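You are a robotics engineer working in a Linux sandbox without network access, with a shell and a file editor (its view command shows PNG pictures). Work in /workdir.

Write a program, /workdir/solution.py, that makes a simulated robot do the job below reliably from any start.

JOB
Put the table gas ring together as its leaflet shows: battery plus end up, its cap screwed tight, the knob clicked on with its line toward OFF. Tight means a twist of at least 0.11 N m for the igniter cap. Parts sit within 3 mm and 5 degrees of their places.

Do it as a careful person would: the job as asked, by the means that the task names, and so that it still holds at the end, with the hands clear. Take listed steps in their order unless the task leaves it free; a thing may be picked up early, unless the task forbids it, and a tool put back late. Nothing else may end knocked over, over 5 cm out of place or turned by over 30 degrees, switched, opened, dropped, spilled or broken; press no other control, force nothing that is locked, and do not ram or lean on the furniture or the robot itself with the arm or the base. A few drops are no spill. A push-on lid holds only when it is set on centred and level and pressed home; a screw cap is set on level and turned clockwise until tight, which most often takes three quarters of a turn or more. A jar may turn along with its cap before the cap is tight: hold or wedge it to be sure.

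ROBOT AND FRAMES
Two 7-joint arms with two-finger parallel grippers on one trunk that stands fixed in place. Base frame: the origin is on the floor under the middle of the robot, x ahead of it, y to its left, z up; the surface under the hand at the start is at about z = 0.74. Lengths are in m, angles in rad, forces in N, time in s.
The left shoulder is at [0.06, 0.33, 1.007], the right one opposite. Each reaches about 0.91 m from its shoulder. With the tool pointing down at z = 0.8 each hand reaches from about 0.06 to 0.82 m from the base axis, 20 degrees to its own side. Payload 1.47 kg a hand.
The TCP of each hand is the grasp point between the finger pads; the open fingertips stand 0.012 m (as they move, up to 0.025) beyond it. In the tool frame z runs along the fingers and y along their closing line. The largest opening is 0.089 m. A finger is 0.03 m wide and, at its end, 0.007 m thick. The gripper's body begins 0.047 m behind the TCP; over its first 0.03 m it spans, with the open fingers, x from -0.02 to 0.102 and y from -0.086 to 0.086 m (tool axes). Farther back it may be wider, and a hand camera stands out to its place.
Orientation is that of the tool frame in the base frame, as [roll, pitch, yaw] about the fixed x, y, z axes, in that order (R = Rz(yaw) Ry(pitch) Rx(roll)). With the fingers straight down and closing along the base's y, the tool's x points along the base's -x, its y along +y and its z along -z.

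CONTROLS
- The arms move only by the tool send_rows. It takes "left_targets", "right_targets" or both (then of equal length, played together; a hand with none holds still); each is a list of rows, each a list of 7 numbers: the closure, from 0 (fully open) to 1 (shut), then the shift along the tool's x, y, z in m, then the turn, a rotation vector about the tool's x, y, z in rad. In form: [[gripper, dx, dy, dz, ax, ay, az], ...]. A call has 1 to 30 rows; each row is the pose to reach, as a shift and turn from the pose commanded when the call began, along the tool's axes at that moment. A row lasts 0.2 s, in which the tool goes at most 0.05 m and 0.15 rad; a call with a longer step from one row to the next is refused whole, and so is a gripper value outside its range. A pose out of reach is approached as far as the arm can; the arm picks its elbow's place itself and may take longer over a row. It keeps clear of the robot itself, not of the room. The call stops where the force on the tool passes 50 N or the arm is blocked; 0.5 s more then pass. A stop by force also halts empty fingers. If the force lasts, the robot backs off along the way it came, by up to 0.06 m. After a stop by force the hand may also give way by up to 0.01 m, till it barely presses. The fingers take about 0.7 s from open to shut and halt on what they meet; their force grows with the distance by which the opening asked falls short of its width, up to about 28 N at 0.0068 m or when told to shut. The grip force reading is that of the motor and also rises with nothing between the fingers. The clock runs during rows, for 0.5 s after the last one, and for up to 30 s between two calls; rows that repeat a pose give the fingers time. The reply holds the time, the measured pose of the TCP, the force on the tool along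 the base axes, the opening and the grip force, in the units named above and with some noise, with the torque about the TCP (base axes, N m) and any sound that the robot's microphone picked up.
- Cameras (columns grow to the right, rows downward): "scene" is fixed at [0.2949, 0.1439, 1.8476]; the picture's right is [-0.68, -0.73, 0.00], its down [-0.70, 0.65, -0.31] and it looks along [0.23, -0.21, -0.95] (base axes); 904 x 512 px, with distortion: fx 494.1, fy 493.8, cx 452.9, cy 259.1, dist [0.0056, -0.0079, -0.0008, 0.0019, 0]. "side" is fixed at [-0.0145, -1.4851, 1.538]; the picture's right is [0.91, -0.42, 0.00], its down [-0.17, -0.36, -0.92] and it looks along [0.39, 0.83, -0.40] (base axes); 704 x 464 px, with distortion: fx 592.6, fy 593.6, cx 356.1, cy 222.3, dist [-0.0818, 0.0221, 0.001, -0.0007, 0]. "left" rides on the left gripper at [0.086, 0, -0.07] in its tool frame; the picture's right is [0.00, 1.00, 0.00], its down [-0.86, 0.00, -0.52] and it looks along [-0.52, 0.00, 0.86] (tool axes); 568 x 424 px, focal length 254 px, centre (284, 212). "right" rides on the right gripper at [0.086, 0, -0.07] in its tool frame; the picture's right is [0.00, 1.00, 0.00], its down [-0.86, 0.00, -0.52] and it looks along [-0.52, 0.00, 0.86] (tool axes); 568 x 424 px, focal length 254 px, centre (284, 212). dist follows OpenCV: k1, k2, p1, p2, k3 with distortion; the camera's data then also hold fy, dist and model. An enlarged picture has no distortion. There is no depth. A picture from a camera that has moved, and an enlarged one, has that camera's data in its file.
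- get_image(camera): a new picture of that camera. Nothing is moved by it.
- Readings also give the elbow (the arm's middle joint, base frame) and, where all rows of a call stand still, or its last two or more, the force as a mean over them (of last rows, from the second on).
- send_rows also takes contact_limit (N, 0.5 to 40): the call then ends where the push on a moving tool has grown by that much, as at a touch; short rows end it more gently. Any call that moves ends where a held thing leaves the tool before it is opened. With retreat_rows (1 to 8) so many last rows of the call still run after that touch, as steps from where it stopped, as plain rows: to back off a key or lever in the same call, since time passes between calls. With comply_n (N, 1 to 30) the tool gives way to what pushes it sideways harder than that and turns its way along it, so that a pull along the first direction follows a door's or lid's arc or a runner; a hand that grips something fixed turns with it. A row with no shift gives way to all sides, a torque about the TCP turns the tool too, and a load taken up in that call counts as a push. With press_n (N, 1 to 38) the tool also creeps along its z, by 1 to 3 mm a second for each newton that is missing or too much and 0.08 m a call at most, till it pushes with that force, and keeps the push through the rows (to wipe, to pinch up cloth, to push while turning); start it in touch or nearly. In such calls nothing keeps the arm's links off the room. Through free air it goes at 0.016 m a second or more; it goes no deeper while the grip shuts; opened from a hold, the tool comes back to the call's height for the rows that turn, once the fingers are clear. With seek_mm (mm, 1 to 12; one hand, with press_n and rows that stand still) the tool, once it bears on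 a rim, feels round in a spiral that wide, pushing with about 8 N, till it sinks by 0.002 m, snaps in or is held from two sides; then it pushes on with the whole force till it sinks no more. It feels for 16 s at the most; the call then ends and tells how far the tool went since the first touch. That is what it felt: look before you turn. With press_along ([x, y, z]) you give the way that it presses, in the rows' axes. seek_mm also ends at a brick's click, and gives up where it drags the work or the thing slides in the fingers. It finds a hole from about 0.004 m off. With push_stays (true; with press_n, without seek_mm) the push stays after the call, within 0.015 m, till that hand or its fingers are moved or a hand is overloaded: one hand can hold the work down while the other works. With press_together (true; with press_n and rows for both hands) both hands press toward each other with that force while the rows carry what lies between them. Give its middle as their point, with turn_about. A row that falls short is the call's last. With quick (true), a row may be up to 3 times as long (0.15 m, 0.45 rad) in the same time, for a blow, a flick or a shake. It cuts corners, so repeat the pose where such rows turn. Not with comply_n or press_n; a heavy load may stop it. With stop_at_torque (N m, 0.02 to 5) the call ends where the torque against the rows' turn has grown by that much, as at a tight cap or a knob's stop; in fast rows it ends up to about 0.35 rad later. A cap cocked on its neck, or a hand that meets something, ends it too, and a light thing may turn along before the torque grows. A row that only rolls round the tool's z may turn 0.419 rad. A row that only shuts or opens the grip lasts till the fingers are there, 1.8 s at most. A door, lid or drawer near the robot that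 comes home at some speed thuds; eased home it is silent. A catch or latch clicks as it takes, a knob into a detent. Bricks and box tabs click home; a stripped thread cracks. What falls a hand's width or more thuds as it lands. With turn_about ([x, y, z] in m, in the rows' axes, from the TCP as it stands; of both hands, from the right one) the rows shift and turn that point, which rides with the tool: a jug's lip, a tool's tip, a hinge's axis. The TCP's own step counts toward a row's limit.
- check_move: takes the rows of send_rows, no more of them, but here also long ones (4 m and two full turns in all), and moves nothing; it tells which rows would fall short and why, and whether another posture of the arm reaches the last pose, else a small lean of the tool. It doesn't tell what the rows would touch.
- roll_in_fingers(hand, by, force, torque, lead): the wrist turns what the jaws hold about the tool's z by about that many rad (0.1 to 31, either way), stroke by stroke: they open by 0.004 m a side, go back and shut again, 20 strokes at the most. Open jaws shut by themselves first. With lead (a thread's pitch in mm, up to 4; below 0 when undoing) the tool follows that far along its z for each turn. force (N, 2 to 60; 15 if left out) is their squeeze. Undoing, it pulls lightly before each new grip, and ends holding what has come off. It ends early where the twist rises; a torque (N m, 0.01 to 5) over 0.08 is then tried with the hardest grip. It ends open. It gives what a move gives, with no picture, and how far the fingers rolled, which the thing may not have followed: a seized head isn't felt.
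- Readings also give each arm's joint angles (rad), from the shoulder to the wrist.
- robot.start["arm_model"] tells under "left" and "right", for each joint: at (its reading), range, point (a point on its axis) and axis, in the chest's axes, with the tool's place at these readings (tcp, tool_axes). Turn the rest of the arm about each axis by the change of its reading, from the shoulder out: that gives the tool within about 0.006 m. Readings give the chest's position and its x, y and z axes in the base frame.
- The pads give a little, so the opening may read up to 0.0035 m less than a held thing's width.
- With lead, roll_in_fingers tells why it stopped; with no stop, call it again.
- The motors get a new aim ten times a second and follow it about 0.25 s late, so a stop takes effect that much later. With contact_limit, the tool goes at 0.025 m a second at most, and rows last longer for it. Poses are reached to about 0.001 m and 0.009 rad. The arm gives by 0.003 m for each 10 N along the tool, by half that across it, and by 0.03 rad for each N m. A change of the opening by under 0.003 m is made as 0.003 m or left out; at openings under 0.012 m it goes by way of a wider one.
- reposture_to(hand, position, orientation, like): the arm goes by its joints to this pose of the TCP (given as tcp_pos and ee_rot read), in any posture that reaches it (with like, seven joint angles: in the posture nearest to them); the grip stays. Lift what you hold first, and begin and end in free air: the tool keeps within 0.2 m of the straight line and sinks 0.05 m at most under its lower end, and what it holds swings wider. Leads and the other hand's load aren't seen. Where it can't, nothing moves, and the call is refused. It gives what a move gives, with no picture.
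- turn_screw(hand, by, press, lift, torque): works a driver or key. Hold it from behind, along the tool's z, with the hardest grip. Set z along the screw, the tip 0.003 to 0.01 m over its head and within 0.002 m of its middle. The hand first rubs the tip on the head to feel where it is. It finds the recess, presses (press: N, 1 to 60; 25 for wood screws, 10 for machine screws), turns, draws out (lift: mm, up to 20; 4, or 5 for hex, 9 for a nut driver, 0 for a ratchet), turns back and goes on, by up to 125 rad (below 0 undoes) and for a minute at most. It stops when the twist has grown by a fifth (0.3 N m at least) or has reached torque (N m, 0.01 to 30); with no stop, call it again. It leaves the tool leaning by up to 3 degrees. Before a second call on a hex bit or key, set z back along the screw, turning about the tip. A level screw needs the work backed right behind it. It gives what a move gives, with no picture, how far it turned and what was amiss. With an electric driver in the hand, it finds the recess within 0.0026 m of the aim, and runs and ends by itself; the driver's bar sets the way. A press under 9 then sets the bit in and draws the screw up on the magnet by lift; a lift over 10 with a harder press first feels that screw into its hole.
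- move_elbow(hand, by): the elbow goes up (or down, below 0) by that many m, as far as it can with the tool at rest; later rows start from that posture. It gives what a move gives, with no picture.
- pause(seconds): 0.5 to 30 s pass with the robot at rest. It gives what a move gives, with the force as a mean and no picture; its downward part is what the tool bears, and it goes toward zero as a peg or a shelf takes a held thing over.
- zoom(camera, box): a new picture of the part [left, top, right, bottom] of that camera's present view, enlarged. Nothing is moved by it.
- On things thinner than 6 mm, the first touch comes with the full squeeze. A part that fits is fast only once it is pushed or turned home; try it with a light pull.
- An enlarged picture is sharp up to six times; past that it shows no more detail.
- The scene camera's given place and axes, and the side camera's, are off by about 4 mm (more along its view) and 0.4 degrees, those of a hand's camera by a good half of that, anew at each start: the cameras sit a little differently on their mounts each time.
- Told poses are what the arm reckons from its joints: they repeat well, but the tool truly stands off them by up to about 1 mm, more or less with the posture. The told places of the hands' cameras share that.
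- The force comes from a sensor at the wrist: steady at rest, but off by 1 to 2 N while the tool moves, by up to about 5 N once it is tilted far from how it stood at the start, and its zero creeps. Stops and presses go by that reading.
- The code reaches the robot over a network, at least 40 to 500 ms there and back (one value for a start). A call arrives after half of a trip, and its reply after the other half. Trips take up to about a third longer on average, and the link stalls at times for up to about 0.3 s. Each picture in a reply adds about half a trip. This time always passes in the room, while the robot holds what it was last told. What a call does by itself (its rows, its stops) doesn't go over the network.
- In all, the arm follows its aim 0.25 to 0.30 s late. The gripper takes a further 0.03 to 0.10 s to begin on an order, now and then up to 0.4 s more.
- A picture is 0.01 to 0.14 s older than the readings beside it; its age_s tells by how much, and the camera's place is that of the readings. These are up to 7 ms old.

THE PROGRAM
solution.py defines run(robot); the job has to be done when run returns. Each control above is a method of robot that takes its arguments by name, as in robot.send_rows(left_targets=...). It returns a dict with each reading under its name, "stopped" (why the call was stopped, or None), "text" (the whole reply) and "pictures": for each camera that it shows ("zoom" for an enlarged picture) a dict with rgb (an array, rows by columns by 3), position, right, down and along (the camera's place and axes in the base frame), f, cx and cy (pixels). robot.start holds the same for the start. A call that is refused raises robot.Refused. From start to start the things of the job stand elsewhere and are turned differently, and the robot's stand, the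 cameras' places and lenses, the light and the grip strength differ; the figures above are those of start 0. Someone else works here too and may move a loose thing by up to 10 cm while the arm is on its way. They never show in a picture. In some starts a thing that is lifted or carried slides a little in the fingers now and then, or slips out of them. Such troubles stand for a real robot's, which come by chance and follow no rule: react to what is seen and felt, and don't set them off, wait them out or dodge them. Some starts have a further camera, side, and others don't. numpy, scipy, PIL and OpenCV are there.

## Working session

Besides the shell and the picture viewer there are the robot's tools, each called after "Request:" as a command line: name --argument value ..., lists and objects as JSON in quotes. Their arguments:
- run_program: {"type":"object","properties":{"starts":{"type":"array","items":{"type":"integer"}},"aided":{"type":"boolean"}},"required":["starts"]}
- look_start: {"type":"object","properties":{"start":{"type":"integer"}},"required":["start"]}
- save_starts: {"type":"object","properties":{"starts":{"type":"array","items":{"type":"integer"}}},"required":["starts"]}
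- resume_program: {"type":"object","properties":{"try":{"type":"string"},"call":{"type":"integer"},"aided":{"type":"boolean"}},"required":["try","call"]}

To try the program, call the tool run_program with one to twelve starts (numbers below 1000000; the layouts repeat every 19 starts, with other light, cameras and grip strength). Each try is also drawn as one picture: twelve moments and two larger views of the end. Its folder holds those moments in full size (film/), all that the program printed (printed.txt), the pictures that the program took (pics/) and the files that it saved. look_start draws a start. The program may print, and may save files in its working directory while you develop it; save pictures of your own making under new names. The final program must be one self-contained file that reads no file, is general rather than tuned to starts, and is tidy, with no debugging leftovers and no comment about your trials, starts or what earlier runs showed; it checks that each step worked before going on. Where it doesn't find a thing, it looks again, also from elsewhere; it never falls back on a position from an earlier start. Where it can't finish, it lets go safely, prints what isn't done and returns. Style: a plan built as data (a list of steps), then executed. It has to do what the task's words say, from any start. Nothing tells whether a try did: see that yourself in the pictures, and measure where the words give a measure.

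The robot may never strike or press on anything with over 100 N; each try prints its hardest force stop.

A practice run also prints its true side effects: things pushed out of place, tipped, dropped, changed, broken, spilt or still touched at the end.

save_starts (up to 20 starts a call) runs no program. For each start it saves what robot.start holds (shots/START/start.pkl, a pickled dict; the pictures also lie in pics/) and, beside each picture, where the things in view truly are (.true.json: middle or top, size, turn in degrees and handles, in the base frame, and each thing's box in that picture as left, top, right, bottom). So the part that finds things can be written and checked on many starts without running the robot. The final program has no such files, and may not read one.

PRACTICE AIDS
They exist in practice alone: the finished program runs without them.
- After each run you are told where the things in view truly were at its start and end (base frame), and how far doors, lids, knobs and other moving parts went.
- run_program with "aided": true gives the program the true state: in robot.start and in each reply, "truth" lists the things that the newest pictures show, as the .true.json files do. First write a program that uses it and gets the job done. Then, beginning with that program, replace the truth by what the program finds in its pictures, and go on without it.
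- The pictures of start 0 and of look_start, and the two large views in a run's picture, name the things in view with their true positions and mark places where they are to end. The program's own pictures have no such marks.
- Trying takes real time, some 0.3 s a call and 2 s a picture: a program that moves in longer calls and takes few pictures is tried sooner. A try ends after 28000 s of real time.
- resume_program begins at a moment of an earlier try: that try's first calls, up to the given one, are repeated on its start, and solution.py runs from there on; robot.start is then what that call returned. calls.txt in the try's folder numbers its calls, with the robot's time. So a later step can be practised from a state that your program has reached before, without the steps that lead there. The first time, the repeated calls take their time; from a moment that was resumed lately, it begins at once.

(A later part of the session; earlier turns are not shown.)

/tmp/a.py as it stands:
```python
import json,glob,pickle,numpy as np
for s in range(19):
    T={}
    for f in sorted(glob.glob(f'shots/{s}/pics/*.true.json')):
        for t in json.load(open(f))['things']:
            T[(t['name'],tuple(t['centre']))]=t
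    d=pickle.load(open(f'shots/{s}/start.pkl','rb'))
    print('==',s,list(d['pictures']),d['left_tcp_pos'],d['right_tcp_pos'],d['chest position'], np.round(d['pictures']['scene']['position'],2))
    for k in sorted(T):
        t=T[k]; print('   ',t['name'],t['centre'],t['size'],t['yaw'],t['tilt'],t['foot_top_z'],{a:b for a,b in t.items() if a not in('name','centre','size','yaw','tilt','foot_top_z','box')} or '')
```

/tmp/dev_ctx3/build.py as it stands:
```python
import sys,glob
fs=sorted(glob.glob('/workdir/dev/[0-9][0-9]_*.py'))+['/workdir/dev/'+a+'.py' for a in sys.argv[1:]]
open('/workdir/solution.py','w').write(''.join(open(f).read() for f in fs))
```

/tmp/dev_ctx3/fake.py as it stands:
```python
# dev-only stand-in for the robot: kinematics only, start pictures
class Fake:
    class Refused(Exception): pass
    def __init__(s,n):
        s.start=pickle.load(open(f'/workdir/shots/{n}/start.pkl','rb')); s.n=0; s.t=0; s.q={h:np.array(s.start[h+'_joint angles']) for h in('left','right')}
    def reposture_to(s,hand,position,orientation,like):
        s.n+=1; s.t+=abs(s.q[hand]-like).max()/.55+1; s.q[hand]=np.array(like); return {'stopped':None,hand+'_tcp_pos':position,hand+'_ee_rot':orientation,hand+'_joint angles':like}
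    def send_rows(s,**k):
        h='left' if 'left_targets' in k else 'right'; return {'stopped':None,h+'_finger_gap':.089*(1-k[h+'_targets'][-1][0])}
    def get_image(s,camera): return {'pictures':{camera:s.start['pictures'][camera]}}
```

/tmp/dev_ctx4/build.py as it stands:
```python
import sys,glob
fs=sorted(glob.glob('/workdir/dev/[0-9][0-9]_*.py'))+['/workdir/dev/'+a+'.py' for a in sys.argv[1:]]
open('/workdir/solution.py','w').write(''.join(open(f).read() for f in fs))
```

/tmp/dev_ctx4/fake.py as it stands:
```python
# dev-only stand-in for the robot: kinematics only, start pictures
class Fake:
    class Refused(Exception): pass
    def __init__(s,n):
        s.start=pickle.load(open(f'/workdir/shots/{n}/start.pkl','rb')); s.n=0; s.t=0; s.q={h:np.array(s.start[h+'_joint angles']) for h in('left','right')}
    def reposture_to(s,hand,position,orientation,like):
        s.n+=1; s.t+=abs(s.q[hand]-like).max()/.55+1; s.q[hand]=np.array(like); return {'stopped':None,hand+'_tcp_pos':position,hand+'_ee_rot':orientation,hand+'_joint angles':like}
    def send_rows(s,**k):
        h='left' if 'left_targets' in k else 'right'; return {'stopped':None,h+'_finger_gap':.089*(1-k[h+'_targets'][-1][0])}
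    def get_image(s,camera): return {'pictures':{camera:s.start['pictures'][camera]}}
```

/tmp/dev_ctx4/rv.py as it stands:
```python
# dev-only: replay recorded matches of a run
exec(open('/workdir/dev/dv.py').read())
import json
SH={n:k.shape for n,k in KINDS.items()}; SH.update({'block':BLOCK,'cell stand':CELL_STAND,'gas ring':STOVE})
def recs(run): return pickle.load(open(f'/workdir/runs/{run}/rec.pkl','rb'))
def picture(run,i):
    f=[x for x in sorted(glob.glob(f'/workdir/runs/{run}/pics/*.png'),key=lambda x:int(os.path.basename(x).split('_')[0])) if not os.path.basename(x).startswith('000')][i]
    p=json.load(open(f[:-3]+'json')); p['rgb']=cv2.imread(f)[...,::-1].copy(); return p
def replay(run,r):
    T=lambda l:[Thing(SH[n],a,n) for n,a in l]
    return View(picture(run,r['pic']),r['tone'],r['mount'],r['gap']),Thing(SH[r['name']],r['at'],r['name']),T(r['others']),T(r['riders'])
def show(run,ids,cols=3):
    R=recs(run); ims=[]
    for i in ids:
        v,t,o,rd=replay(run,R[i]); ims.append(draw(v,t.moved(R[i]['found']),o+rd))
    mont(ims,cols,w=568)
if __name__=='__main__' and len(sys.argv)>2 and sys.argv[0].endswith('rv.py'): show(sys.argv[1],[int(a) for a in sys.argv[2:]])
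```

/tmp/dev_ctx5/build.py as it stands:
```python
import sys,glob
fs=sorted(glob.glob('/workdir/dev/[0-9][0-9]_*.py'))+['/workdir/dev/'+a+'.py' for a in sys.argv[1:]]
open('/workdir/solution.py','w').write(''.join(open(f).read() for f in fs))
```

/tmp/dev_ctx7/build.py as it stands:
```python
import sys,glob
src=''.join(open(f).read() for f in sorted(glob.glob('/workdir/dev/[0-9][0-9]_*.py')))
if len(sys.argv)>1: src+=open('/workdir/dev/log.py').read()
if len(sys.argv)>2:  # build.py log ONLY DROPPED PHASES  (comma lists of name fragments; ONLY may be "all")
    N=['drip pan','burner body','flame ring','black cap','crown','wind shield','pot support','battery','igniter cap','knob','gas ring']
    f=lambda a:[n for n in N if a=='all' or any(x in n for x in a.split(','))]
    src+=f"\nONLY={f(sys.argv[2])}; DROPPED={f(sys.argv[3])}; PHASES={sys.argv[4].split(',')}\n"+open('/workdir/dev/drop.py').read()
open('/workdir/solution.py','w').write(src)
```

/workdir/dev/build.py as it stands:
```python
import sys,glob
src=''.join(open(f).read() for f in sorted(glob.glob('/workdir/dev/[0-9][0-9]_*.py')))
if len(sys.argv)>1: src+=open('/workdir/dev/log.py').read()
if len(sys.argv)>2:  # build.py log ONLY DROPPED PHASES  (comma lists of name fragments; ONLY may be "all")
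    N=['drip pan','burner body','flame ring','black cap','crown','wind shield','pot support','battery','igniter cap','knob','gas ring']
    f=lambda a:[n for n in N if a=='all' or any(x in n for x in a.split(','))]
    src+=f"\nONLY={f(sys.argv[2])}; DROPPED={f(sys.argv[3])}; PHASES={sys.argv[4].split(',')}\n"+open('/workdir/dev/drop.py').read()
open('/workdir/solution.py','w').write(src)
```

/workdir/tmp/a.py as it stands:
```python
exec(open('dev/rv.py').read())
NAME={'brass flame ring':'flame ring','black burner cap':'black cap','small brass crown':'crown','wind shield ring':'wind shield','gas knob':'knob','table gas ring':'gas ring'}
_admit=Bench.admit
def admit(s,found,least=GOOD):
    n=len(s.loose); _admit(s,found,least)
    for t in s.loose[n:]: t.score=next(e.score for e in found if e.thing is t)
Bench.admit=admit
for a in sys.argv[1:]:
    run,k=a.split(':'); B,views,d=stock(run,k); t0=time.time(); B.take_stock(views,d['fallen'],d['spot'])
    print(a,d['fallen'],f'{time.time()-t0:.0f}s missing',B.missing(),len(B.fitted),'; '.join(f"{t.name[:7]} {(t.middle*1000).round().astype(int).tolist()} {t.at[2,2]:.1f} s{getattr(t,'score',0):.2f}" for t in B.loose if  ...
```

```bash
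cd /workdir && (python3 tmp/a.py 023_start93:3 023_start86:2 | cut -c1-420) & cd /workdir && python3 dev/fake.py 0 16 7 | cut -c1-400; wait
```

```text
0 37s t576 wall-0.008 room0.030 pan:l1.4/10 body:r0.1/0 ring:r1.0/0 cap:r1.3/0 crow:r3.6/29 shie:l1.8/0 (high 1.04) supp:r1.9/18 supp:r1.2/18 supp:r0.6/3 supp:r0.4/3 batt:r0.6/0 cap:l5.1/45 knob:l0.6/0
16 27s t595 wall-0.002 room0.060 pan:l1.4/10 body:l0.5/0 ring:r3.3/29 cap:l1.0/0 crow:r4.1/29 shie:l1.3/0 supp:l1.2/18 supp:l1.4/18 supp:l2.3/32 supp:r0.5/3 batt:l0.6/0 cap:r3.5/45 knob:r0.8/0
7 28s t590 wall-0.008 room0.030 pan:l1.5/10 body:r0.3/0 ring:r1.8/14 cap:l1.2/0 crow:r1.1/0 shie:l2.2/0 supp:r1.2/18 supp:r0.9/3 supp:r0.7/3 supp:r0.3/3 batt:r0.6/0 cap:r4.0/45 knob:r1.5/0Traceback (most recent call last):
  File "/workdir/tmp/a.py", line 9, in <module>
    run,k=a.split(':'); B,views,d=stock(run,k); t0=time.time(); B.take_stock(views,d['fallen'],d['spot'])
                                                                ~~~~~~~~~~~~^^^^^^^^^^^^^^^^^^^^^^^^^^^^^
  File "/workdir/dev/40_bench.py", line 236, in take_stock
    self.admit([entry for entry in found if entry.thing.name not in (fallen, "pot support")])
    ~~~~~~~~~~^^^^^^^^^^^^^^^^^^^^^^^^^^^^^^^^^^^^^^^^^^^^^^^^^^^^^^^^^^^^^^^^^^^^^^^^^^^^^^^
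  File "/workdir/tmp/a.py", line 6, in admit
    for t in s.loose[n:]: t.score=next(e.score for e in found if e.thing is t)
                                  ~~~~^^^^^^^^^^^^^^^^^^^^^^^^^^^^^^^^^^^^^^^^
StopIteration
```

```bash
cd /workdir && ls && ls dev tmp runs | head -120 && cat tmp/k.py && cat tmp/a.py
```

```text
dev
log.txt
pics
runs
shots
solution.py
start0
tmp
dev:
10_geom.py
15_parts.py
16_kinds.py
17_gripper.py
20_see.py
22_survey.py
30_chain.py
32_hand.py
34_room.py
40_bench.py
50_work.py
55_choose.py
60_handle.py
70_plan.py
build.py
cam.py
drop.py
dv.py
e1.py
e2.py
e3.py
e4.py
e5.py
e6.py
ed.py
fake.py
fitdev.py
kin0.py
lib0.py
log.py
lying.py
mont.py
rv.py
sv.py
t1.py
t2.py
t3.py
tr.py

runs:
002_start0
003_start0
004_start0
005_start5
006_start5
007_start8
008_start0
008_start11
008_start13
008_start16
008_start2
008_start4
009_start2
009_start4
010_start0
010_start2
011_start0
011_start4
012_start0
013_start4
014_start2
014_start4
015_start2
016_start0
016_start2
017_start2
018_start21
018_start23
018_start27
018_start30
018_start33
018_start35
019_start39
019_start41
019_start43
019_start44
019_start45
019_start46
019_start47
020_start48
020_start50
020_start51
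020_start53
021_start54
021_start55
021_start56
021_start58
022_start57
022_start67
022_start69
022_start70
023_start76
023_start86
023_start88
023_start89
023_start91
023_start93
023_start94

tmp:
a.py
a2.py
b.py
bench0.pkl
bench11.pkl
bench13.pkl
bench16.pkl
bench2.pkl
bench4.pkl
c.py
col.py
e.py
f.py
f1.txt
f2.txt
g.py
h.py
k.py
k0.png
exec(open('dev/rv.py').read())
run,k=sys.argv[1].split(':'); B,views,d=stock(run,k); name=d['fallen']
_admit=Bench.admit; SEEN=[]
def admit(s,found,least=GOOD):
    f=sorted([e for e in found if e.thing.name==name],key=lambda e:-e.score)
    if f: SEEN[:]=f; print([f"{e.score:.2f} {(e.thing.middle*1000).round().astype(int).tolist()} t{np.degrees(np.arccos(e.thing.at[2,2])):.0f}" for e in f[:7]])
    _admit(s,found,least)
Bench.admit=admit
B.take_stock(views,d['fallen'],d['spot'])
t=SEEN[0].thing; ims=[]
for v in views:
    p,z=v.project(t.middle)
    if v.mount is not None and v.shows(p,30):
        h=int(v.f/z*(t.shape.radius+.012)); x,y=p.astype(int)
        for im in (rgb_of(v),draw(v,t,[])): ims.append(cv2.resize(cv2.getRectSubPix(np.ascontiguousarray(im),(2*h,2*h),(float(x),float(y))),(200,200),interpolation=cv2.INTER_CUBIC))
ims=ims[-12:]; mont(ims[::2]+ims[1::2],len(ims)//2,w=200)
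exec(open('dev/rv.py').read())
NAME={'brass flame ring':'flame ring','black burner cap':'black cap','small brass crown':'crown','wind shield ring':'wind shield','gas knob':'knob','table gas ring':'gas ring'}
_admit=Bench.admit
def admit(s,found,least=GOOD):
    n=len(s.loose); _admit(s,found,least)
    for t in s.loose[n:]: t.score=next(e.score for e in found if e.thing is t)
Bench.admit=admit
for a in sys.argv[1:]:
    run,k=a.split(':'); B,views,d=stock(run,k); t0=time.time(); B.take_stock(views,d['fallen'],d['spot'])
    print(a,d['fallen'],f'{time.time()-t0:.0f}s missing',B.missing(),len(B.fitted),'; '.join(f"{t.name[:7]} {(t.middle*1000).round().astype(int).tolist()} {t.at[2,2]:.1f} s{getattr(t,'score',0):.2f}" for t in B.loose if t.name in('pot support','block',d['fallen'])))
```

```bash
cd /workdir && sed -i 's/for t in s.loose\[n:\]: t.score=next(e.score for e in found if e.thing is t)/for t in s.loose[n:]: t.score=next((e.score for e in found if e.thing is t),0)/' tmp/a.py && ls runs/023_start86 runs/023_start91 | head -40 && timeout 500 python3 tmp/a.py 023_start86:0 023_start86:2 023_start91:0 2>&1 | tail -20
```

```text
runs/023_start86:
bench1.pkl
bench10.pkl
bench11.pkl
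bench12.pkl
bench2.pkl
bench3.pkl
bench4.pkl
bench5.pkl
bench6.pkl
bench7.pkl
bench8.pkl
bench9.pkl
calls.txt
film
film.png
log.txt
pics
printed.txt
rec.pkl
solution.py
start.pkl
stock1.pkl
stock10.pkl
stock11.pkl
stock12.pkl
stock2.pkl
stock3.pkl
stock4.pkl
stock5.pkl
stock6.pkl
stock7.pkl
stock8.pkl
stock9.pkl

runs/023_start91:
bench1.pkl
bench2.pkl
calls.txt
film
Traceback (most recent call last):
  File "/workdir/tmp/a.py", line 9, in <module>
    run,k=a.split(':'); B,views,d=stock(run,k); t0=time.time(); B.take_stock(views,d['fallen'],d['spot'])
                                  ~~~~~^^^^^^^
  File "<string>", line 19, in stock
FileNotFoundError: [Errno 2] No such file or directory: '/workdir/runs/023_start86/stock0.pkl'
```

```bash
cd /workdir && python3 dev/build.py && wc solution.py && sed -n 1,520p solution.py
```

```text
  2023  13180 107633 solution.py
"""Puts a table gas ring together with two arms, guided by the hand cameras."""
from collections import namedtuple
from functools import lru_cache
from itertools import product

import cv2
import numpy as np
from scipy.spatial import cKDTree
from scipy.spatial.transform import Rotation

MM = 0.001
X_AXIS, Y_AXIS, UP = np.eye(3)


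# ---------------------------------------------------------------- poses

def unit(v):
    return v / np.maximum(np.linalg.norm(v, axis=-1, keepdims=True), 1e-12)


def turn(vector):
    """The rotation matrix of a rotation vector."""
    return cv2.Rodrigues(np.asarray(vector, float))[0]


def turn_vector(matrix):
    return Rotation.from_matrix(matrix).as_rotvec()


def pose(position=(0, 0, 0), axes=None):
    result = np.eye(4)
    result[:3, 3] = position
    if axes is not None:
        result[:3, :3] = axes
    return result


def inverse(at):
    return pose(-at[:3, :3].T @ at[:3, 3], at[:3, :3].T)


def carry(at, points):
    return np.asarray(points) @ at[:3, :3].T + at[:3, 3]


def shifted(at, by):
    return pose(at[:3, 3] + by, at[:3, :3])


def twist_between(a, b):
    return np.r_[b[:3, 3] - a[:3, 3], turn_vector(b[:3, :3] @ a[:3, :3].T)]


def heading(vector):
    return float(np.arctan2(vector[1], vector[0]))


def wrap(angle):
    return (angle + np.pi) % (2 * np.pi) - np.pi


# ---------------------------------------------------------------- shapes

ANY, BLACK, STEEL, SHINY, BRASS, BLUE, WHITE, RED, WOOD, TABLE, EDGE = range(11)
Solid = namedtuple("Solid", "points faces paint")


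def lathe(profile, paint, at=(0, 0), sides=40):
    """A solid of revolution; the profile (radius, height in mm) runs anticlockwise."""
    angle = np.arange(sides) * 2 * np.pi / sides
    points = [(at[0] + r * np.cos(a), at[1] + r * np.sin(a), z) for r, z in profile for a in angle]
    paints = np.broadcast_to(paint, len(profile))
    faces, painted = [], []
    for i in range(len(profile)):
        j = (i + 1) % len(profile)
        for k in range(sides):
            a, b, c, d = i * sides + k, i * sides + (k + 1) % sides, j * sides + (k + 1) % sides, j * sides + k
            faces += [(a, b, c), (a, c, d)]
            painted += [paints[i]] * 2
    return Solid(np.array(points) * MM, np.array(faces), np.array(painted))


def loft(lower, upper, paint, top_paint=None):
    """A solid between two convex outlines (mm), anticlockwise as seen from the upper one."""
    n = len(lower)
    faces = [(0, k + 1, k) for k in range(1, n - 1)] + [(n, n + k, n + k + 1) for k in range(1, n - 1)]
    for k in range(n):
        faces += [(k, (k + 1) % n, n + (k + 1) % n), (k, n + (k + 1) % n, n + k)]
    painted = np.full(len(faces), paint)
    painted[n - 2:2 * n - 4] = top_paint or paint
    return Solid(np.vstack([lower, upper]) * MM, np.array(faces), painted)


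def box(x, y, z, paint, top_paint=None):
    corners = [(x[0], y[0]), (x[1], y[0]), (x[1], y[1]), (x[0], y[1])]
    return loft([(a, b, z[0]) for a, b in corners], [(a, b, z[1]) for a, b in corners], paint, top_paint)


def plate(outline, thickness, paint):
    """A convex outline in the x-z plane (mm, anticlockwise with z up), thickened along y."""
    half = thickness / 2
    return loft([(x, half, z) for x, z in outline], [(x, -half, z) for x, z in outline], paint)


def placed(solid, at):
    return solid._replace(points=carry(at, solid.points))


class Shape:
    """A triangle mesh that knows its edges."""

    def __init__(self, *solids):
        starts = np.cumsum([0] + [len(s.points) for s in solids])
        points = np.vstack([s.points for s in solids])
        faces = np.vstack([s.faces + start for s, start in zip(solids, starts)])
        paint = np.concatenate([s.paint for s in solids])
        corners = points[faces]
        normal = np.cross(corners[:, 1] - corners[:, 0], corners[:, 2] - corners[:, 0])
        area = np.linalg.norm(normal, axis=1) / 2
        keep = area > 1e-12
        self.points, self.faces, self.paint = points, faces[keep], paint[keep]
        self.normal, self.area, self.corners = unit(normal[keep]), area[keep], corners[keep]
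        owners = {}
        for index, face in enumerate(self.faces):
            for k in range(3):
                owners.setdefault(tuple(sorted((face[k], face[k - 1]))), []).append(index)
        table = np.array([(*ends, *pair) for ends, pair in owners.items() if len(pair) == 2])
        bend = np.sum(self.normal[table[:, 2]] * self.normal[table[:, 3]], axis=1)
        two_paints = self.paint[table[:, 2]] != self.paint[table[:, 3]]
        keep = (bend < 0.9999) | two_paints
        self.edges, self.sides = table[keep, :2], table[keep, 2:]
        self.crease = ((bend < 0.85) | two_paints)[keep]
        self.middle = (points.min(axis=0) + points.max(axis=0)) / 2
        self.radius = np.linalg.norm(points - self.middle, axis=1).max()

    def along_creases(self, spacing):
        """Points along the sharp edges, at most `spacing` apart."""
        ends = self.points[self.edges[self.crease]]
        counts = np.ceil(np.linalg.norm(ends[:, 1] - ends[:, 0], axis=1) / spacing).astype(int)
        return np.concatenate([np.linspace(a, b, n + 1) for (a, b), n in zip(ends, counts)])

    def scatter(self, count):
        """Points spread evenly over the surface, with the face of each."""
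        k = np.arange(count)
        face = np.searchsorted(np.cumsum(self.area), (k + 0.5) / count * self.area.sum())
        a, b = (k * 0.7548777) % 1, (k * 0.5698403) % 1
        a, b = np.where(a + b > 1, 1 - a, a), np.where(a + b > 1, 1 - b, b)
        c = self.corners[face]
        return c[:, 0] + a[:, None] * (c[:, 1] - c[:, 0]) + b[:, None] * (c[:, 2] - c[:, 0]), face


# ---------------------------------------------------------------- the kit (sizes in mm)

PLATE_Z, SOCKET_TOP, SOCKET_RING = 55, 73, 101
TUBE_AT, SHAFT_AT = (52, -134), (-52, -134)
SOCKETS = [pose(axes=turn(UP * np.radians(a))) @ pose((SOCKET_RING * MM, 0, PLATE_Z * MM)) for a in (45, 135, 225, 315)]


def socket(at, length, width, height, paint):
    """Four chamfered walls round a pot support's foot."""
    walls = [(7.35, length / 2, width), (4.35, width / 2, 14.7)] * 2
    return [placed(plate([(i, 0), (o, 0), (o, height), (i + 1.5, height), (i, height - 1.5)], span, paint),
                   at @ pose(axes=turn(UP * k * np.pi / 2))) for k, (i, o, span) in enumerate(walls)]


STOVE = Shape(
    box((-95.8, 95.8), (-160.8, 100.8), (0, PLATE_Z), RED, STEEL),
    lathe([(0, 55), (23.5, 55), (23.5, 56.5), (22, 58), (0, 58)], STEEL),
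    lathe([(0, 58), (9.9, 58), (9.9, 74), (8, 77), (0, 77)], BRASS, sides=24),
    lathe([(7.6, 55), (11.45, 55), (11.45, 86), (10.1, 88), (9.3, 88), (7.6, 85.5)], BLACK, TUBE_AT, 24),
    lathe([(0, 55), (8, 55), (8, 56.2), (0, 56.2)], BLACK, SHAFT_AT, 24),
    lathe([(0, 56.2), (4, 56.2), (4, 67.2), (3, 69), (0, 69)], BRASS, SHAFT_AT, 16),
    *[wall for at in SOCKETS for wall in socket(at, 22.6, 16.6, SOCKET_TOP - PLATE_Z, BLACK)])
BODY = Shape(lathe([(12, 0), (20.9, 0), (20.9, 19.6), (29, 19.6), (29, 29.8), (16.9, 29.8), (16.9, 34.8), (15.4, 36.8),
                    (0, 36.8), (0, 20), (10.5, 20), (10.5, 2)],
                   [STEEL, SHINY, SHINY, SHINY, STEEL, STEEL, STEEL, STEEL, STEEL, ANY, ANY, STEEL]))
FLAME_RING = Shape(lathe([(18.9, 0), (29, 0), (29, 15), (18.9, 15), (17.5, 13.5), (17.5, 1.5)], BRASS))
BURNER_CAP = Shape(lathe([(8.4, 0), (15.6, 0), (17, 1.6), (17, 6), (28.5, 6), (28.5, 13.5), (26.6, 15), (10, 15),
                          (8.4, 13.2)], BLACK))
CROWN = Shape(lathe([(0, 0), (7, 0), (7.9, 1), (7.9, 10.1), (13.4, 10.1), (13.4, 19), (10.3, 22), (0, 22)], BRASS,
                    sides=32))
SUPPORT = Shape(plate([(-6, 0), (6, 0), (7, 1), (7, 72), (1, 80), (-7, 80), (-7, 1)], 8, BLACK),
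                plate([(-7, 56.5), (-7, 80), (-59, 80), (-59.8, 78), (-59.8, 71.5)], 8, BLACK))
PAN = Shape(lathe([(24.3, 0), (77, 0), (80, 17), (76.8, 17), (73.9, 2.8), (54, 2.8), (54, 5.5), (52.2, 7.7),
                   (51.1, 7.7), (51.1, 2.8), (24.3, 2.8)], STEEL, sides=56))
SHIELD = Shape(lathe([(54.7, 0), (58, 0), (58, 40), (54.7, 40)], SHINY, sides=56))
BATTERY = Shape(lathe([(0, 0), (7.1, 0), (7.1, 34.3), (7.1, 48.4), (2.8, 48.4), (2.8, 49.9), (0, 49.9)],
                      [STEEL, BLUE, BRASS, STEEL, STEEL, STEEL, STEEL], sides=24))
IGNITER_CAP = Shape(lathe([(12, 0), (15.2, 0), (15.2, 35.6), (12.9, 37.5), (8.5, 37.5), (8.5, 40.6), (0, 40.6), (0, 32),
                           (12, 32)], [BLACK] * 4 + [BRASS] * 2 + [BLACK] * 3, sides=32))
KNOB = Shape(lathe([(4.3, 0), (18.8, 0), (18.8, 13), (0, 13), (0, 12), (4.3, 12)], BLACK),
             loft([(-17.6, -6, 13), (17.6, -6, 13), (17.6, 6, 13), (-17.6, 6, 13)],
                  [(-17.4, -5.8, 26.8), (17.4, -5.8, 26.8), (17.4, 5.8, 26.8), (-17.4, 5.8, 26.8)], BLACK),
             box((3.1, 16.1), (-1.35, 1.35), (26.8, 27.6), WHITE))
CELL_STAND = Shape(box((-22, 22), (-25, 25), (0, 4.6), SHINY), lathe([(8, 4.6), (14, 4.6), (14, 20), (8, 20)], SHINY))
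SLOTS = np.array([pose((23 * MM, y * MM, 9.5 * MM)) for y in (78, 26, -26, -78)])
BLOCK = Shape(box((-44.5, 44.5), (-105, 105), (0, 9.5), WOOD),
              *[wall for at in SLOTS for wall in socket(at, 22.6, 16.6, 18, WOOD)])

# A pinch: the plane midway between the pads (its y is their closing line), the points in it that they should cover,
# the width between them, and the height on the part below which they may not reach when it is in its seat.
Pinch = namedtuple("Pinch", "frame points width floor cost")
# A kind of part: `entry` is how far above its seat it first meets it, `ups` are the sides on which it can lie.
Kind = namedtuple("Kind", "shape round seats entry pinches ups")


def pinch(width, xs, zs, floor, frame=np.eye(4), cost=0.0):
    points = [(x, z) for x in np.linspace(*xs, 5) for z in np.linspace(*zs, 7)]
    return Pinch(frame, np.unique(points, axis=0) * MM, width * MM, floor * MM, cost)


def seat(height, at=(0, 0)):
    return [pose(np.r_[at, height] * MM)]


QUARTER = pose(axes=turn(UP * np.pi / 2))
PAN_WALL = pose((0, 75.4 * MM, 0), turn(X_AXIS * np.radians(-10.3)))
SUPPORT_PINCHES = [
    pinch(8, (-24, 0), (65, 78), 25),
    *[pinch(66.8, (face, 4 * face), (71, 74), 40, shifted(QUARTER, -26.4 * MM * X_AXIS), 2) for face in (-1, 1)],
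    *[pinch(14, (face, 4 * face), (35, 38), 25, QUARTER, 2) for face in (-1, 1)]]
KINDS = {
    "drip pan": Kind(PAN, True, seat(55.4), 4, [pinch(4, (0, 0), (4, 16), 4.8, PAN_WALL)], [UP, -UP]),
    "burner body": Kind(BODY, True, seat(60.5), 17, [pinch(58, (0, 0), (20, 29.5), 8)],
                        [UP, -UP, unit([19.6, 0, 8.1]), X_AXIS]),
    "flame ring": Kind(FLAME_RING, True, seat(90.4), 7, [pinch(58, (0, 0), (1, 14.5), 2)], [UP, X_AXIS]),
    "black cap": Kind(BURNER_CAP, True, seat(99.5), 6, [pinch(57, (0, 0), (6, 13.5), 7.6)], [UP, -UP, X_AXIS]),
    "crown": Kind(CROWN, True, seat(104.5), 10, [pinch(26.8, (0, 0), (10.5, 19), 11.7)],
                  [UP, -UP, X_AXIS, unit([9.1, 0, 5.5])]),
    "wind shield": Kind(SHIELD, True, seat(58.4), 5, [pinch(4, (0, 0), (25, 39), 10, pose((0, 56 * MM, 0)))],
                        [UP, X_AXIS]),
    "pot support": Kind(SUPPORT, False, SOCKETS, 18, SUPPORT_PINCHES, [unit([71.5, 0, 53.8]), Y_AXIS, -Y_AXIS, -UP]),
    "battery": Kind(BATTERY, True, seat(55.8, TUBE_AT), 33, [pinch(14.2, (0, 0), (37, 48), 35)], [UP, -UP, X_AXIS]),
    "igniter cap": Kind(IGNITER_CAP, True, seat(78, TUBE_AT), 10, [pinch(30.4, (0, 0), (16, 33), 2)],
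                        [X_AXIS, UP, -UP]),
    "knob": Kind(KNOB, False, seat(59, SHAFT_AT), 10,
                 [pinch(12, (-10, 10), (18, 26), 16.5), pinch(37.6, (0, 0), (2, 12), 2, QUARTER, 1.5)],
                 [UP, Y_AXIS, -Y_AXIS, X_AXIS, -X_AXIS, unit([0, 13.8, -13]), unit([0, -13.8, -13]), -UP]),
}


# ---------------------------------------------------------------- the gripper (tool frame, mm)

WIDEST, PAD_HALF = 0.089, 0.015
PAD_ROUNDING = np.array([1.3, 0, -0.5]) * MM  # what the pads' rounded edges take off their apparent place
CAMERA = pose((0.086, 0, -0.07), np.transpose([(0, 1, 0), (-0.856, 0, -0.5171), (-0.5171, 0, 0.856)]))


def fingertip(gap):
    """How far the fingertips stand beyond the TCP; they swing on 55 mm links."""
    return np.sqrt(0.055 ** 2 - (gap / 2 - 0.00894) ** 2) - 0.03004


def finger_pair(outline, width, paint):
    """Two mirrored plates with this outline in the y-z plane."""
    return [placed(plate(outline, width, paint), pose(axes=turn(UP * side * np.pi / 2))) for side in (1, -1)]


def pads(gap):
    y, z = gap / 2 / MM, fingertip(gap) / MM
    return finger_pair([(y, z - 40), (y + 7, z - 40), (y + 7, z), (y, z)], 30, BLACK)


def linkage(gap):
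    y, z = gap / 2 / MM, fingertip(gap) / MM
    wing = 52 + 0.72 * y
    knuckle = [(10, -85), (wing - 10, -90), (wing, -80), (wing, z - 65), (y + 20, z - 48), (y + 1, z - 48)]
    return (finger_pair([(y + 6, z - 42), (y + 14.5, z - 42), (y + 14.5, z - 10), (y + 6, z - 10)], 16, BLACK)
            + finger_pair([(y + 1, z - 58), (y + 20, z - 58), (y + 20, z - 40), (y + 1, z - 40)], 24, BLACK)
            + finger_pair(knuckle, 24, BLACK))


@lru_cache(maxsize=64)
def gripper(gap):
    return Shape(*pads(gap), *linkage(gap), box((-27, 27), (-52, 52), (-90, -47), ANY),
                 box((-37, 37), (-52, 52), (-150, -90), ANY), box((-56, -30), (-18, 18), (-114, -72), ANY),
                 box((73, 110), (-15, 15), (-103, -62), ANY), box((30, 73), (-6, 6), (-120, -82), ANY))


# ---------------------------------------------------------------- seeing

TABLE_Z, SEARCH = 0.74, 12
Trace = namedtuple("Trace", "points push swell places strength weight")
Match = namedtuple("Match", "thing score seen")
SCATTER = np.random.default_rng(0).normal(size=(1500, 6))
SWELL = 0.2 * MM  # by so much a thing's outline may seem to stand off all round


class Thing:
    """A shape at a place."""

    def __init__(self, shape, at, name=None):
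        self.shape, self.at, self.name = shape, at, name

    def moved(self, at):
        return Thing(self.shape, at, self.name)

    @property
    def middle(self):
        return carry(self.at, self.shape.middle)


def ramp(value, low, high):
    return np.clip((value - low) / (high - low), 0, 1)


def hues(light):
    """Warmth, greenness and brightness of logarithmic colours."""
    red, green, blue = np.moveaxis(light, -1, 0)
    return red - blue, green - (red + blue) / 2, green


def sample(image, pixels):
    pixels = pixels.astype(np.float32)
    return cv2.remap(image, pixels[..., 0], pixels[..., 1], cv2.INTER_LINEAR, borderMode=cv2.BORDER_REPLICATE)


class View:
    """A picture, the place it was taken from, and how much each pixel looks like each paint."""

    def __init__(self, picture, tone=None, mount=None, gap=None):
        rgb, self.f = picture["rgb"], picture["f"]
        self.centre = np.array([picture["cx"], picture["cy"]]) - 0.5
        self.size = np.array(rgb.shape[1::-1])
        if picture.get("dist") is not None:
            lens = np.array([[self.f, 0, self.centre[0]], [0, picture["fy"], self.centre[1]], [0, 0, 1]])
            rgb = cv2.undistort(rgb, lens, np.array(picture["dist"]))
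        axes = np.transpose([picture["right"], picture["down"], picture["along"]])
        self.eye = pose(picture["position"], Rotation.from_matrix(axes).as_matrix())
        self.mount, self.gap = mount, gap
        if mount is not None:
            self.eye = self.eye @ inverse(CAMERA) @ mount
        self.light = np.log(cv2.GaussianBlur(rgb.astype(np.float32), (0, 0), 0.7) + 10)
        self.tone = self.table_tone() if tone is None else tone
        self.paints = self.classify()

    @property
    def tool(self):
        return self.eye @ inverse(self.mount)

    def own_gripper(self):
        return [] if self.mount is None else [Thing(gripper(round(self.gap, 3)), self.tool)]

    def project(self, points):
        """The pixels and depths of points in the base frame."""
        local = carry(inverse(self.eye), points)
        return self.f * local[..., :2] / np.maximum(local[..., 2:], 1e-3) + self.centre, local[..., 2]

    def shows(self, pixels, border=2):
        return ((pixels > border) & (pixels < self.size - 1 - border)).all(axis=-1)

    def table_tone(self):
        """The colour of the bare table in this camera: the commonest warm one in front of the robot."""
        x, y = np.meshgrid(np.arange(0.38, 0.8, 0.01), np.arange(-0.8, 0.42, 0.01))
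        pixels = self.project(np.c_[x.ravel(), y.ravel(), np.full(x.size, TABLE_Z)])[0]
        light = sample(self.light, pixels[None, self.shows(pixels)])[0]
        warm = hues(light)[0]
        return np.median(light[warm > np.percentile(warm, 8) + 0.25], axis=0)

    def classify(self):
        warm, green, bright = hues(self.light - self.tone)
        wooden = (ramp(warm, -0.2, -0.1) * ramp(warm, 0.32, 0.22)
                  * ramp(green - 0.1 * warm, -0.032, -0.018) * ramp(green, 0.075, 0.05))
        lit = cv2.resize(np.dstack([wooden * bright, wooden]) * (bright > -0.9)[..., None], None, fx=0.125, fy=0.125,
                         interpolation=cv2.INTER_AREA)
        lit = cv2.GaussianBlur(lit, (0, 0), 4)
        bright = bright - cv2.resize(lit[..., 0] / (lit[..., 1] + 0.03), tuple(self.size))
        table = wooden * ramp(bright, -0.6, -0.35)
        neutral = ramp(warm, -0.14, -0.26) * ramp(green, -0.13, -0.09)
        contrast = np.linalg.norm(cv2.morphologyEx(self.light, cv2.MORPH_GRADIENT, np.ones((4, 4), np.uint8)), axis=2)
        looks = {ANY: np.ones_like(warm), TABLE: table, SHINY: 1 - table, EDGE: ramp(contrast, 0.1, 0.35),
                 BLACK: ramp(bright, -0.35, -0.65) * ramp(abs(green + 0.02), 0.12, 0.08),
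                 STEEL: neutral * ramp(bright, -0.85, -0.55), WHITE: neutral * ramp(bright, -0.6, -0.2),
                 BRASS: ramp(green, 0.04, 0.08), BLUE: ramp(green, -0.06, -0.11) * ramp(warm, -0.1, -0.35),
                 RED: ramp(green, -0.05, -0.1) * ramp(warm, 0.1, 0.25),
                 WOOD: ramp(warm, 0.03, 0.12) * ramp(bright, -0.05, -0.25) * ramp(abs(green), 0.08, 0.05)}
        return np.stack([looks[paint] for paint in sorted(looks)]).astype(np.float32)

    def cast(self, pixels, things):
        """For the ray through each pixel: the depth and paint of what it meets first, and which thing that is."""
        rays = np.c_[(pixels - self.centre) / self.f, np.ones(len(pixels))].astype(np.float32)
        nearness, paint, owner = np.full(len(rays), 1e-6), np.full(len(rays), ANY), np.full(len(rays), -1)
        for index, thing in enumerate(things):
            shape, local = thing.shape, inverse(self.eye) @ thing.at
            passing = np.linalg.norm(np.cross(unit(rays), carry(local, shape.middle)), axis=1)
            near = np.flatnonzero(passing < shape.radius)
            if len(near) == 0:
                continue
            corners = carry(local, shape.corners)
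            spans = np.cross(corners[:, [1, 2, 0]], corners[:, [2, 0, 1]])
            volume = np.sum(spans[:, 0] * corners[:, 0], axis=1)
            front = np.flatnonzero(volume < -1e-13)
            a, b, c = rays[near] @ (spans[front] / volume[front, None, None]).transpose(1, 2, 0).astype(np.float32)
            met = (a + b + c) * (np.minimum(np.minimum(a, b), c) >= 0)
            nearer = met.max(axis=1) > nearness[near]
            hit, face = near[nearer], met[nearer].argmax(axis=1)
            nearness[hit], paint[hit], owner[hit] = met[nearer].max(axis=1), shape.paint[front[face]], index
        return 1 / nearness, paint, owner

    def cover(self, things, see_over):
        """For each pixel: up to what height these things and the camera's own gripper hide what it might show."""
        heights, things = np.full(self.size[::-1], -1, np.float32), things + self.own_gripper()
        if things:
            faces = np.vstack([carry(thing.at, thing.shape.corners) for thing in things])
            low = see_over & np.concatenate([(each.shape.paint != BLACK) & (each.name is not None) for each in things])
            tops = np.where(low, faces[..., 2].max(axis=1) - TABLE_Z, 1)
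            pixels, depth = self.project(faces)
            for face in np.argsort(tops):
                if depth[face].min() > 0.02:
                    cv2.fillConvexPoly(heights, pixels[face].round().astype(np.int32), tops[face])
        return cv2.dilate(heights, np.ones((5, 5), np.uint8))

    def miscoloured(self, thing, others):
        """For points all over the thing's face: how far the picture is yellow where it shouldn't be, or the reverse."""
        middle, depth = self.project(thing.middle)
        pixels = middle + np.mgrid[-1:1:17j, -1:1:17j].reshape(2, -1).T * self.f * thing.shape.radius / max(depth, 0.02)
        pixels = pixels[self.shows(pixels)]
        _, paint, owner = self.cast(pixels, [thing] + others + self.own_gripper())
        column, row = pixels[owner == 0].round().astype(int).T
        return abs(self.paints[BRASS, row, column] - (paint[owner == 0] == BRASS))

    def outline(self, thing):
        """Evenly spaced points on the thing's creases and contours, and their directions, in the base frame."""
        shape = thing.shape
        eye = carry(inverse(thing.at), self.eye[:3, 3])
        facing = (np.sum(shape.normal * (eye - shape.corners[:, 0]), axis=1) > 0)[shape.sides].sum(axis=1)
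        ends = carry(thing.at, shape.points)[shape.edges[(facing == 1) | ((facing == 2) & shape.crease)]]
        pixels, depth = self.project(ends)
        pixels = np.clip(pixels, 0, self.size)
        length = np.linalg.norm(pixels[:, 1] - pixels[:, 0], axis=1) * (depth > 0.02).all(axis=1)
        total = np.cumsum(length)
        along = np.arange(1, total[-1], max(2.5, total[-1] / 500))
        edge = np.searchsorted(total, along)
        span = ends[edge, 0] - ends[edge, 1]
        return ends[edge, 1] + span * ((total[edge] - along) / length[edge])[:, None], unit(span)

    def trace(self, thing, others, reach):
        """Searches across the thing's expected edges for real ones, up to about `reach` to either side."""
        points, tangents = self.outline(thing)
        pixels, depth = self.project(points)
        across = unit(self.project(points + tangents * 1e-4)[0] - pixels) @ [[0, 1], [-1, 0]]
        step = max(1.0, reach * self.f / max(self.project(thing.middle)[1], 0.05) / SEARCH)
        things = [thing] + others + self.own_gripper()
        met, paint, owner = (found.reshape(3, -1) for found in self.cast(
            np.vstack([pixels + across * step * side for side in (0, -2, 2)]), things))
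        crowded = np.isin(owner[1:], [i for i, other in enumerate(things) if i and other.name is None]).any(axis=0)
        outward = (owner[1] == 0).astype(int) - (owner[2] == 0)
        blends = (outward != 0) & (paint[1] == BLACK) & (paint[2] == BLACK)
        keep = self.shows(pixels) & (met[0] > depth - 0.6 * MM) & ~crowded & ~blends & (owner[1:] == 0).any(axis=0)
        if not keep.any():
            return None
        points, pixels, depth, across, paint = points[keep], pixels[keep], depth[keep], across[keep], paint[1:, keep]

        line = pixels[:, None] + across[:, None] * step * np.arange(-SEARCH - 2, SEARCH + 3)[:, None]
        beside = (across @ [[0, -1.5], [1.5, 0]])[:, None]
        light = sum(sample(self.light, line + beside * side) for side in (-1, 0, 1)) / 3
        slope = np.linalg.norm(light[:, 2:] - light[:, :-2], axis=2)
        before, here, after = slope[:, :-2], slope[:, 1:-1], slope[:, 2:]
        peak = np.clip((before - after) / (2 * (before - 2 * here + after) - 1e-9), -0.5, 0.5)
        places = np.arange(-SEARCH, SEARCH + 1) + peak
        column, row = np.clip(line.round().astype(int), 0, self.size - 1).transpose(2, 0, 1)
        strength = ((here >= before) & (here >= after)) * here ** 2 / (here ** 2 + 0.01)
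        for own, other, side in ((*paint[..., None], np.s_[:, :-4]), (*paint[::-1, :, None], np.s_[:, 4:])):
            unlike_other = 1 - 0.8 * (other != ANY) * self.paints[other, row[side], column[side]]
            strength *= 0.2 + 0.8 * np.where(own == ANY, unlike_other, self.paints[own, row[side], column[side]])

        slant = np.sum(across * (pixels - self.centre), axis=1) / self.f
        scale = self.f / depth / step
        push = np.c_[across, -slant] @ self.eye[:3, :3].T * scale[:, None]
        weight = np.where(paint[0] == paint[1], 0.3, 1.0)
        rarity = 1 / ((across @ across.T) ** 8 @ weight)  # the few edges that run another way tell the most
        weight *= np.minimum(rarity * weight.sum() / (rarity @ weight), 4)
        return Trace(points, push, outward[keep] * scale, places, strength, weight)


def likeliest_twist(trace, slopes, start, spread):
    """Tries twists all over the given spread, in ever smaller clouds round the best."""
    best, rows = np.zeros(6), np.arange(len(slopes))
    for width, blur in ((1, 2.0), (0.4, 1.2), (0.15, 0.8)):
        strength = cv2.GaussianBlur(trace.strength, (11, 1), blur) * blur * 2.5
        strength = np.pad(np.minimum(strength, 1), ((0, 0), (1, 1))) * trace.weight[:, None]
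        tries = np.vstack([best, best + SCATTER * spread * width])
        columns = np.clip(tries @ slopes.T + SEARCH + 1.5, 0, 2 * SEARCH + 2).astype(int)
        merit = strength[rows, columns].sum(axis=1) / trace.weight.sum()
        best = tries[np.argmax(merit - 0.004 * np.sum(((start + tries) / spread) ** 2, axis=1))]
    return best


def settled_twist(trace, slopes, start, spread, twist):
    """Draws the outline onto the nearest strong edges by weighted least squares; also tells how well it lies."""
    rows, slopes = np.arange(len(slopes)), np.c_[slopes, trace.swell]
    start, spread, twist = np.r_[start, 0], np.r_[spread, SWELL], np.r_[twist, 0]
    for width in (2.5, 2.0, 1.5, 1.2, 1.2):
        fit = trace.strength * np.exp(-0.5 * ((trace.places - (slopes @ twist)[:, None]) / width) ** 2)
        best = fit.argmax(axis=1)
        weighted = slopes * (0.5 * trace.weight * fit[rows, best])[:, None]
        twist = np.linalg.solve(weighted.T @ slopes + np.diag(spread ** -2.0),
                                weighted.T @ trace.places[rows, best] - start / spread ** 2)
    return twist[:6], float(trace.weight @ fit[rows, best] / trace.weight.sum())


def match(thing, views, others, spread, frame=None, riders=()):
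    """Lays the edges of the thing and its riders onto the pictures; `spread` is how far it may shift and turn."""
    spread = np.maximum(spread, 1e-6)
    frame = pose(thing.middle) if frame is None else frame
    group, twist = [thing, *riders], np.zeros(6)
    places = [inverse(frame) @ member.at for member in group]
    widest = 2.2 * max(spread[:3].max(), spread[3:].max() * thing.shape.radius)
    for reach in (max(widest, 3 * MM), max(widest / 3, 2.5 * MM), 2 * MM):
        traces = [view.trace(member, others + [other for other in group if other is not member], reach)
                  for view in views for member in group]
        if not any(traces):
            return Match(thing, 0.0, 0.0)
        trace = Trace(*map(np.concatenate, zip(*filter(None, traces))))
        push = trace.push @ frame[:3, :3]
        slopes = np.c_[push, np.cross(carry(inverse(frame), trace.points), push)]
        guess = likeliest_twist(trace, slopes, twist, spread) if reach >= widest else np.zeros(6)
        change, score = settled_twist(trace, slopes, twist, spread, guess)
        twist = twist + change
        group = [member.moved(frame @ pose(twist[:3], turn(twist[3:])) @ at) for member, at in zip(group, places)]
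```

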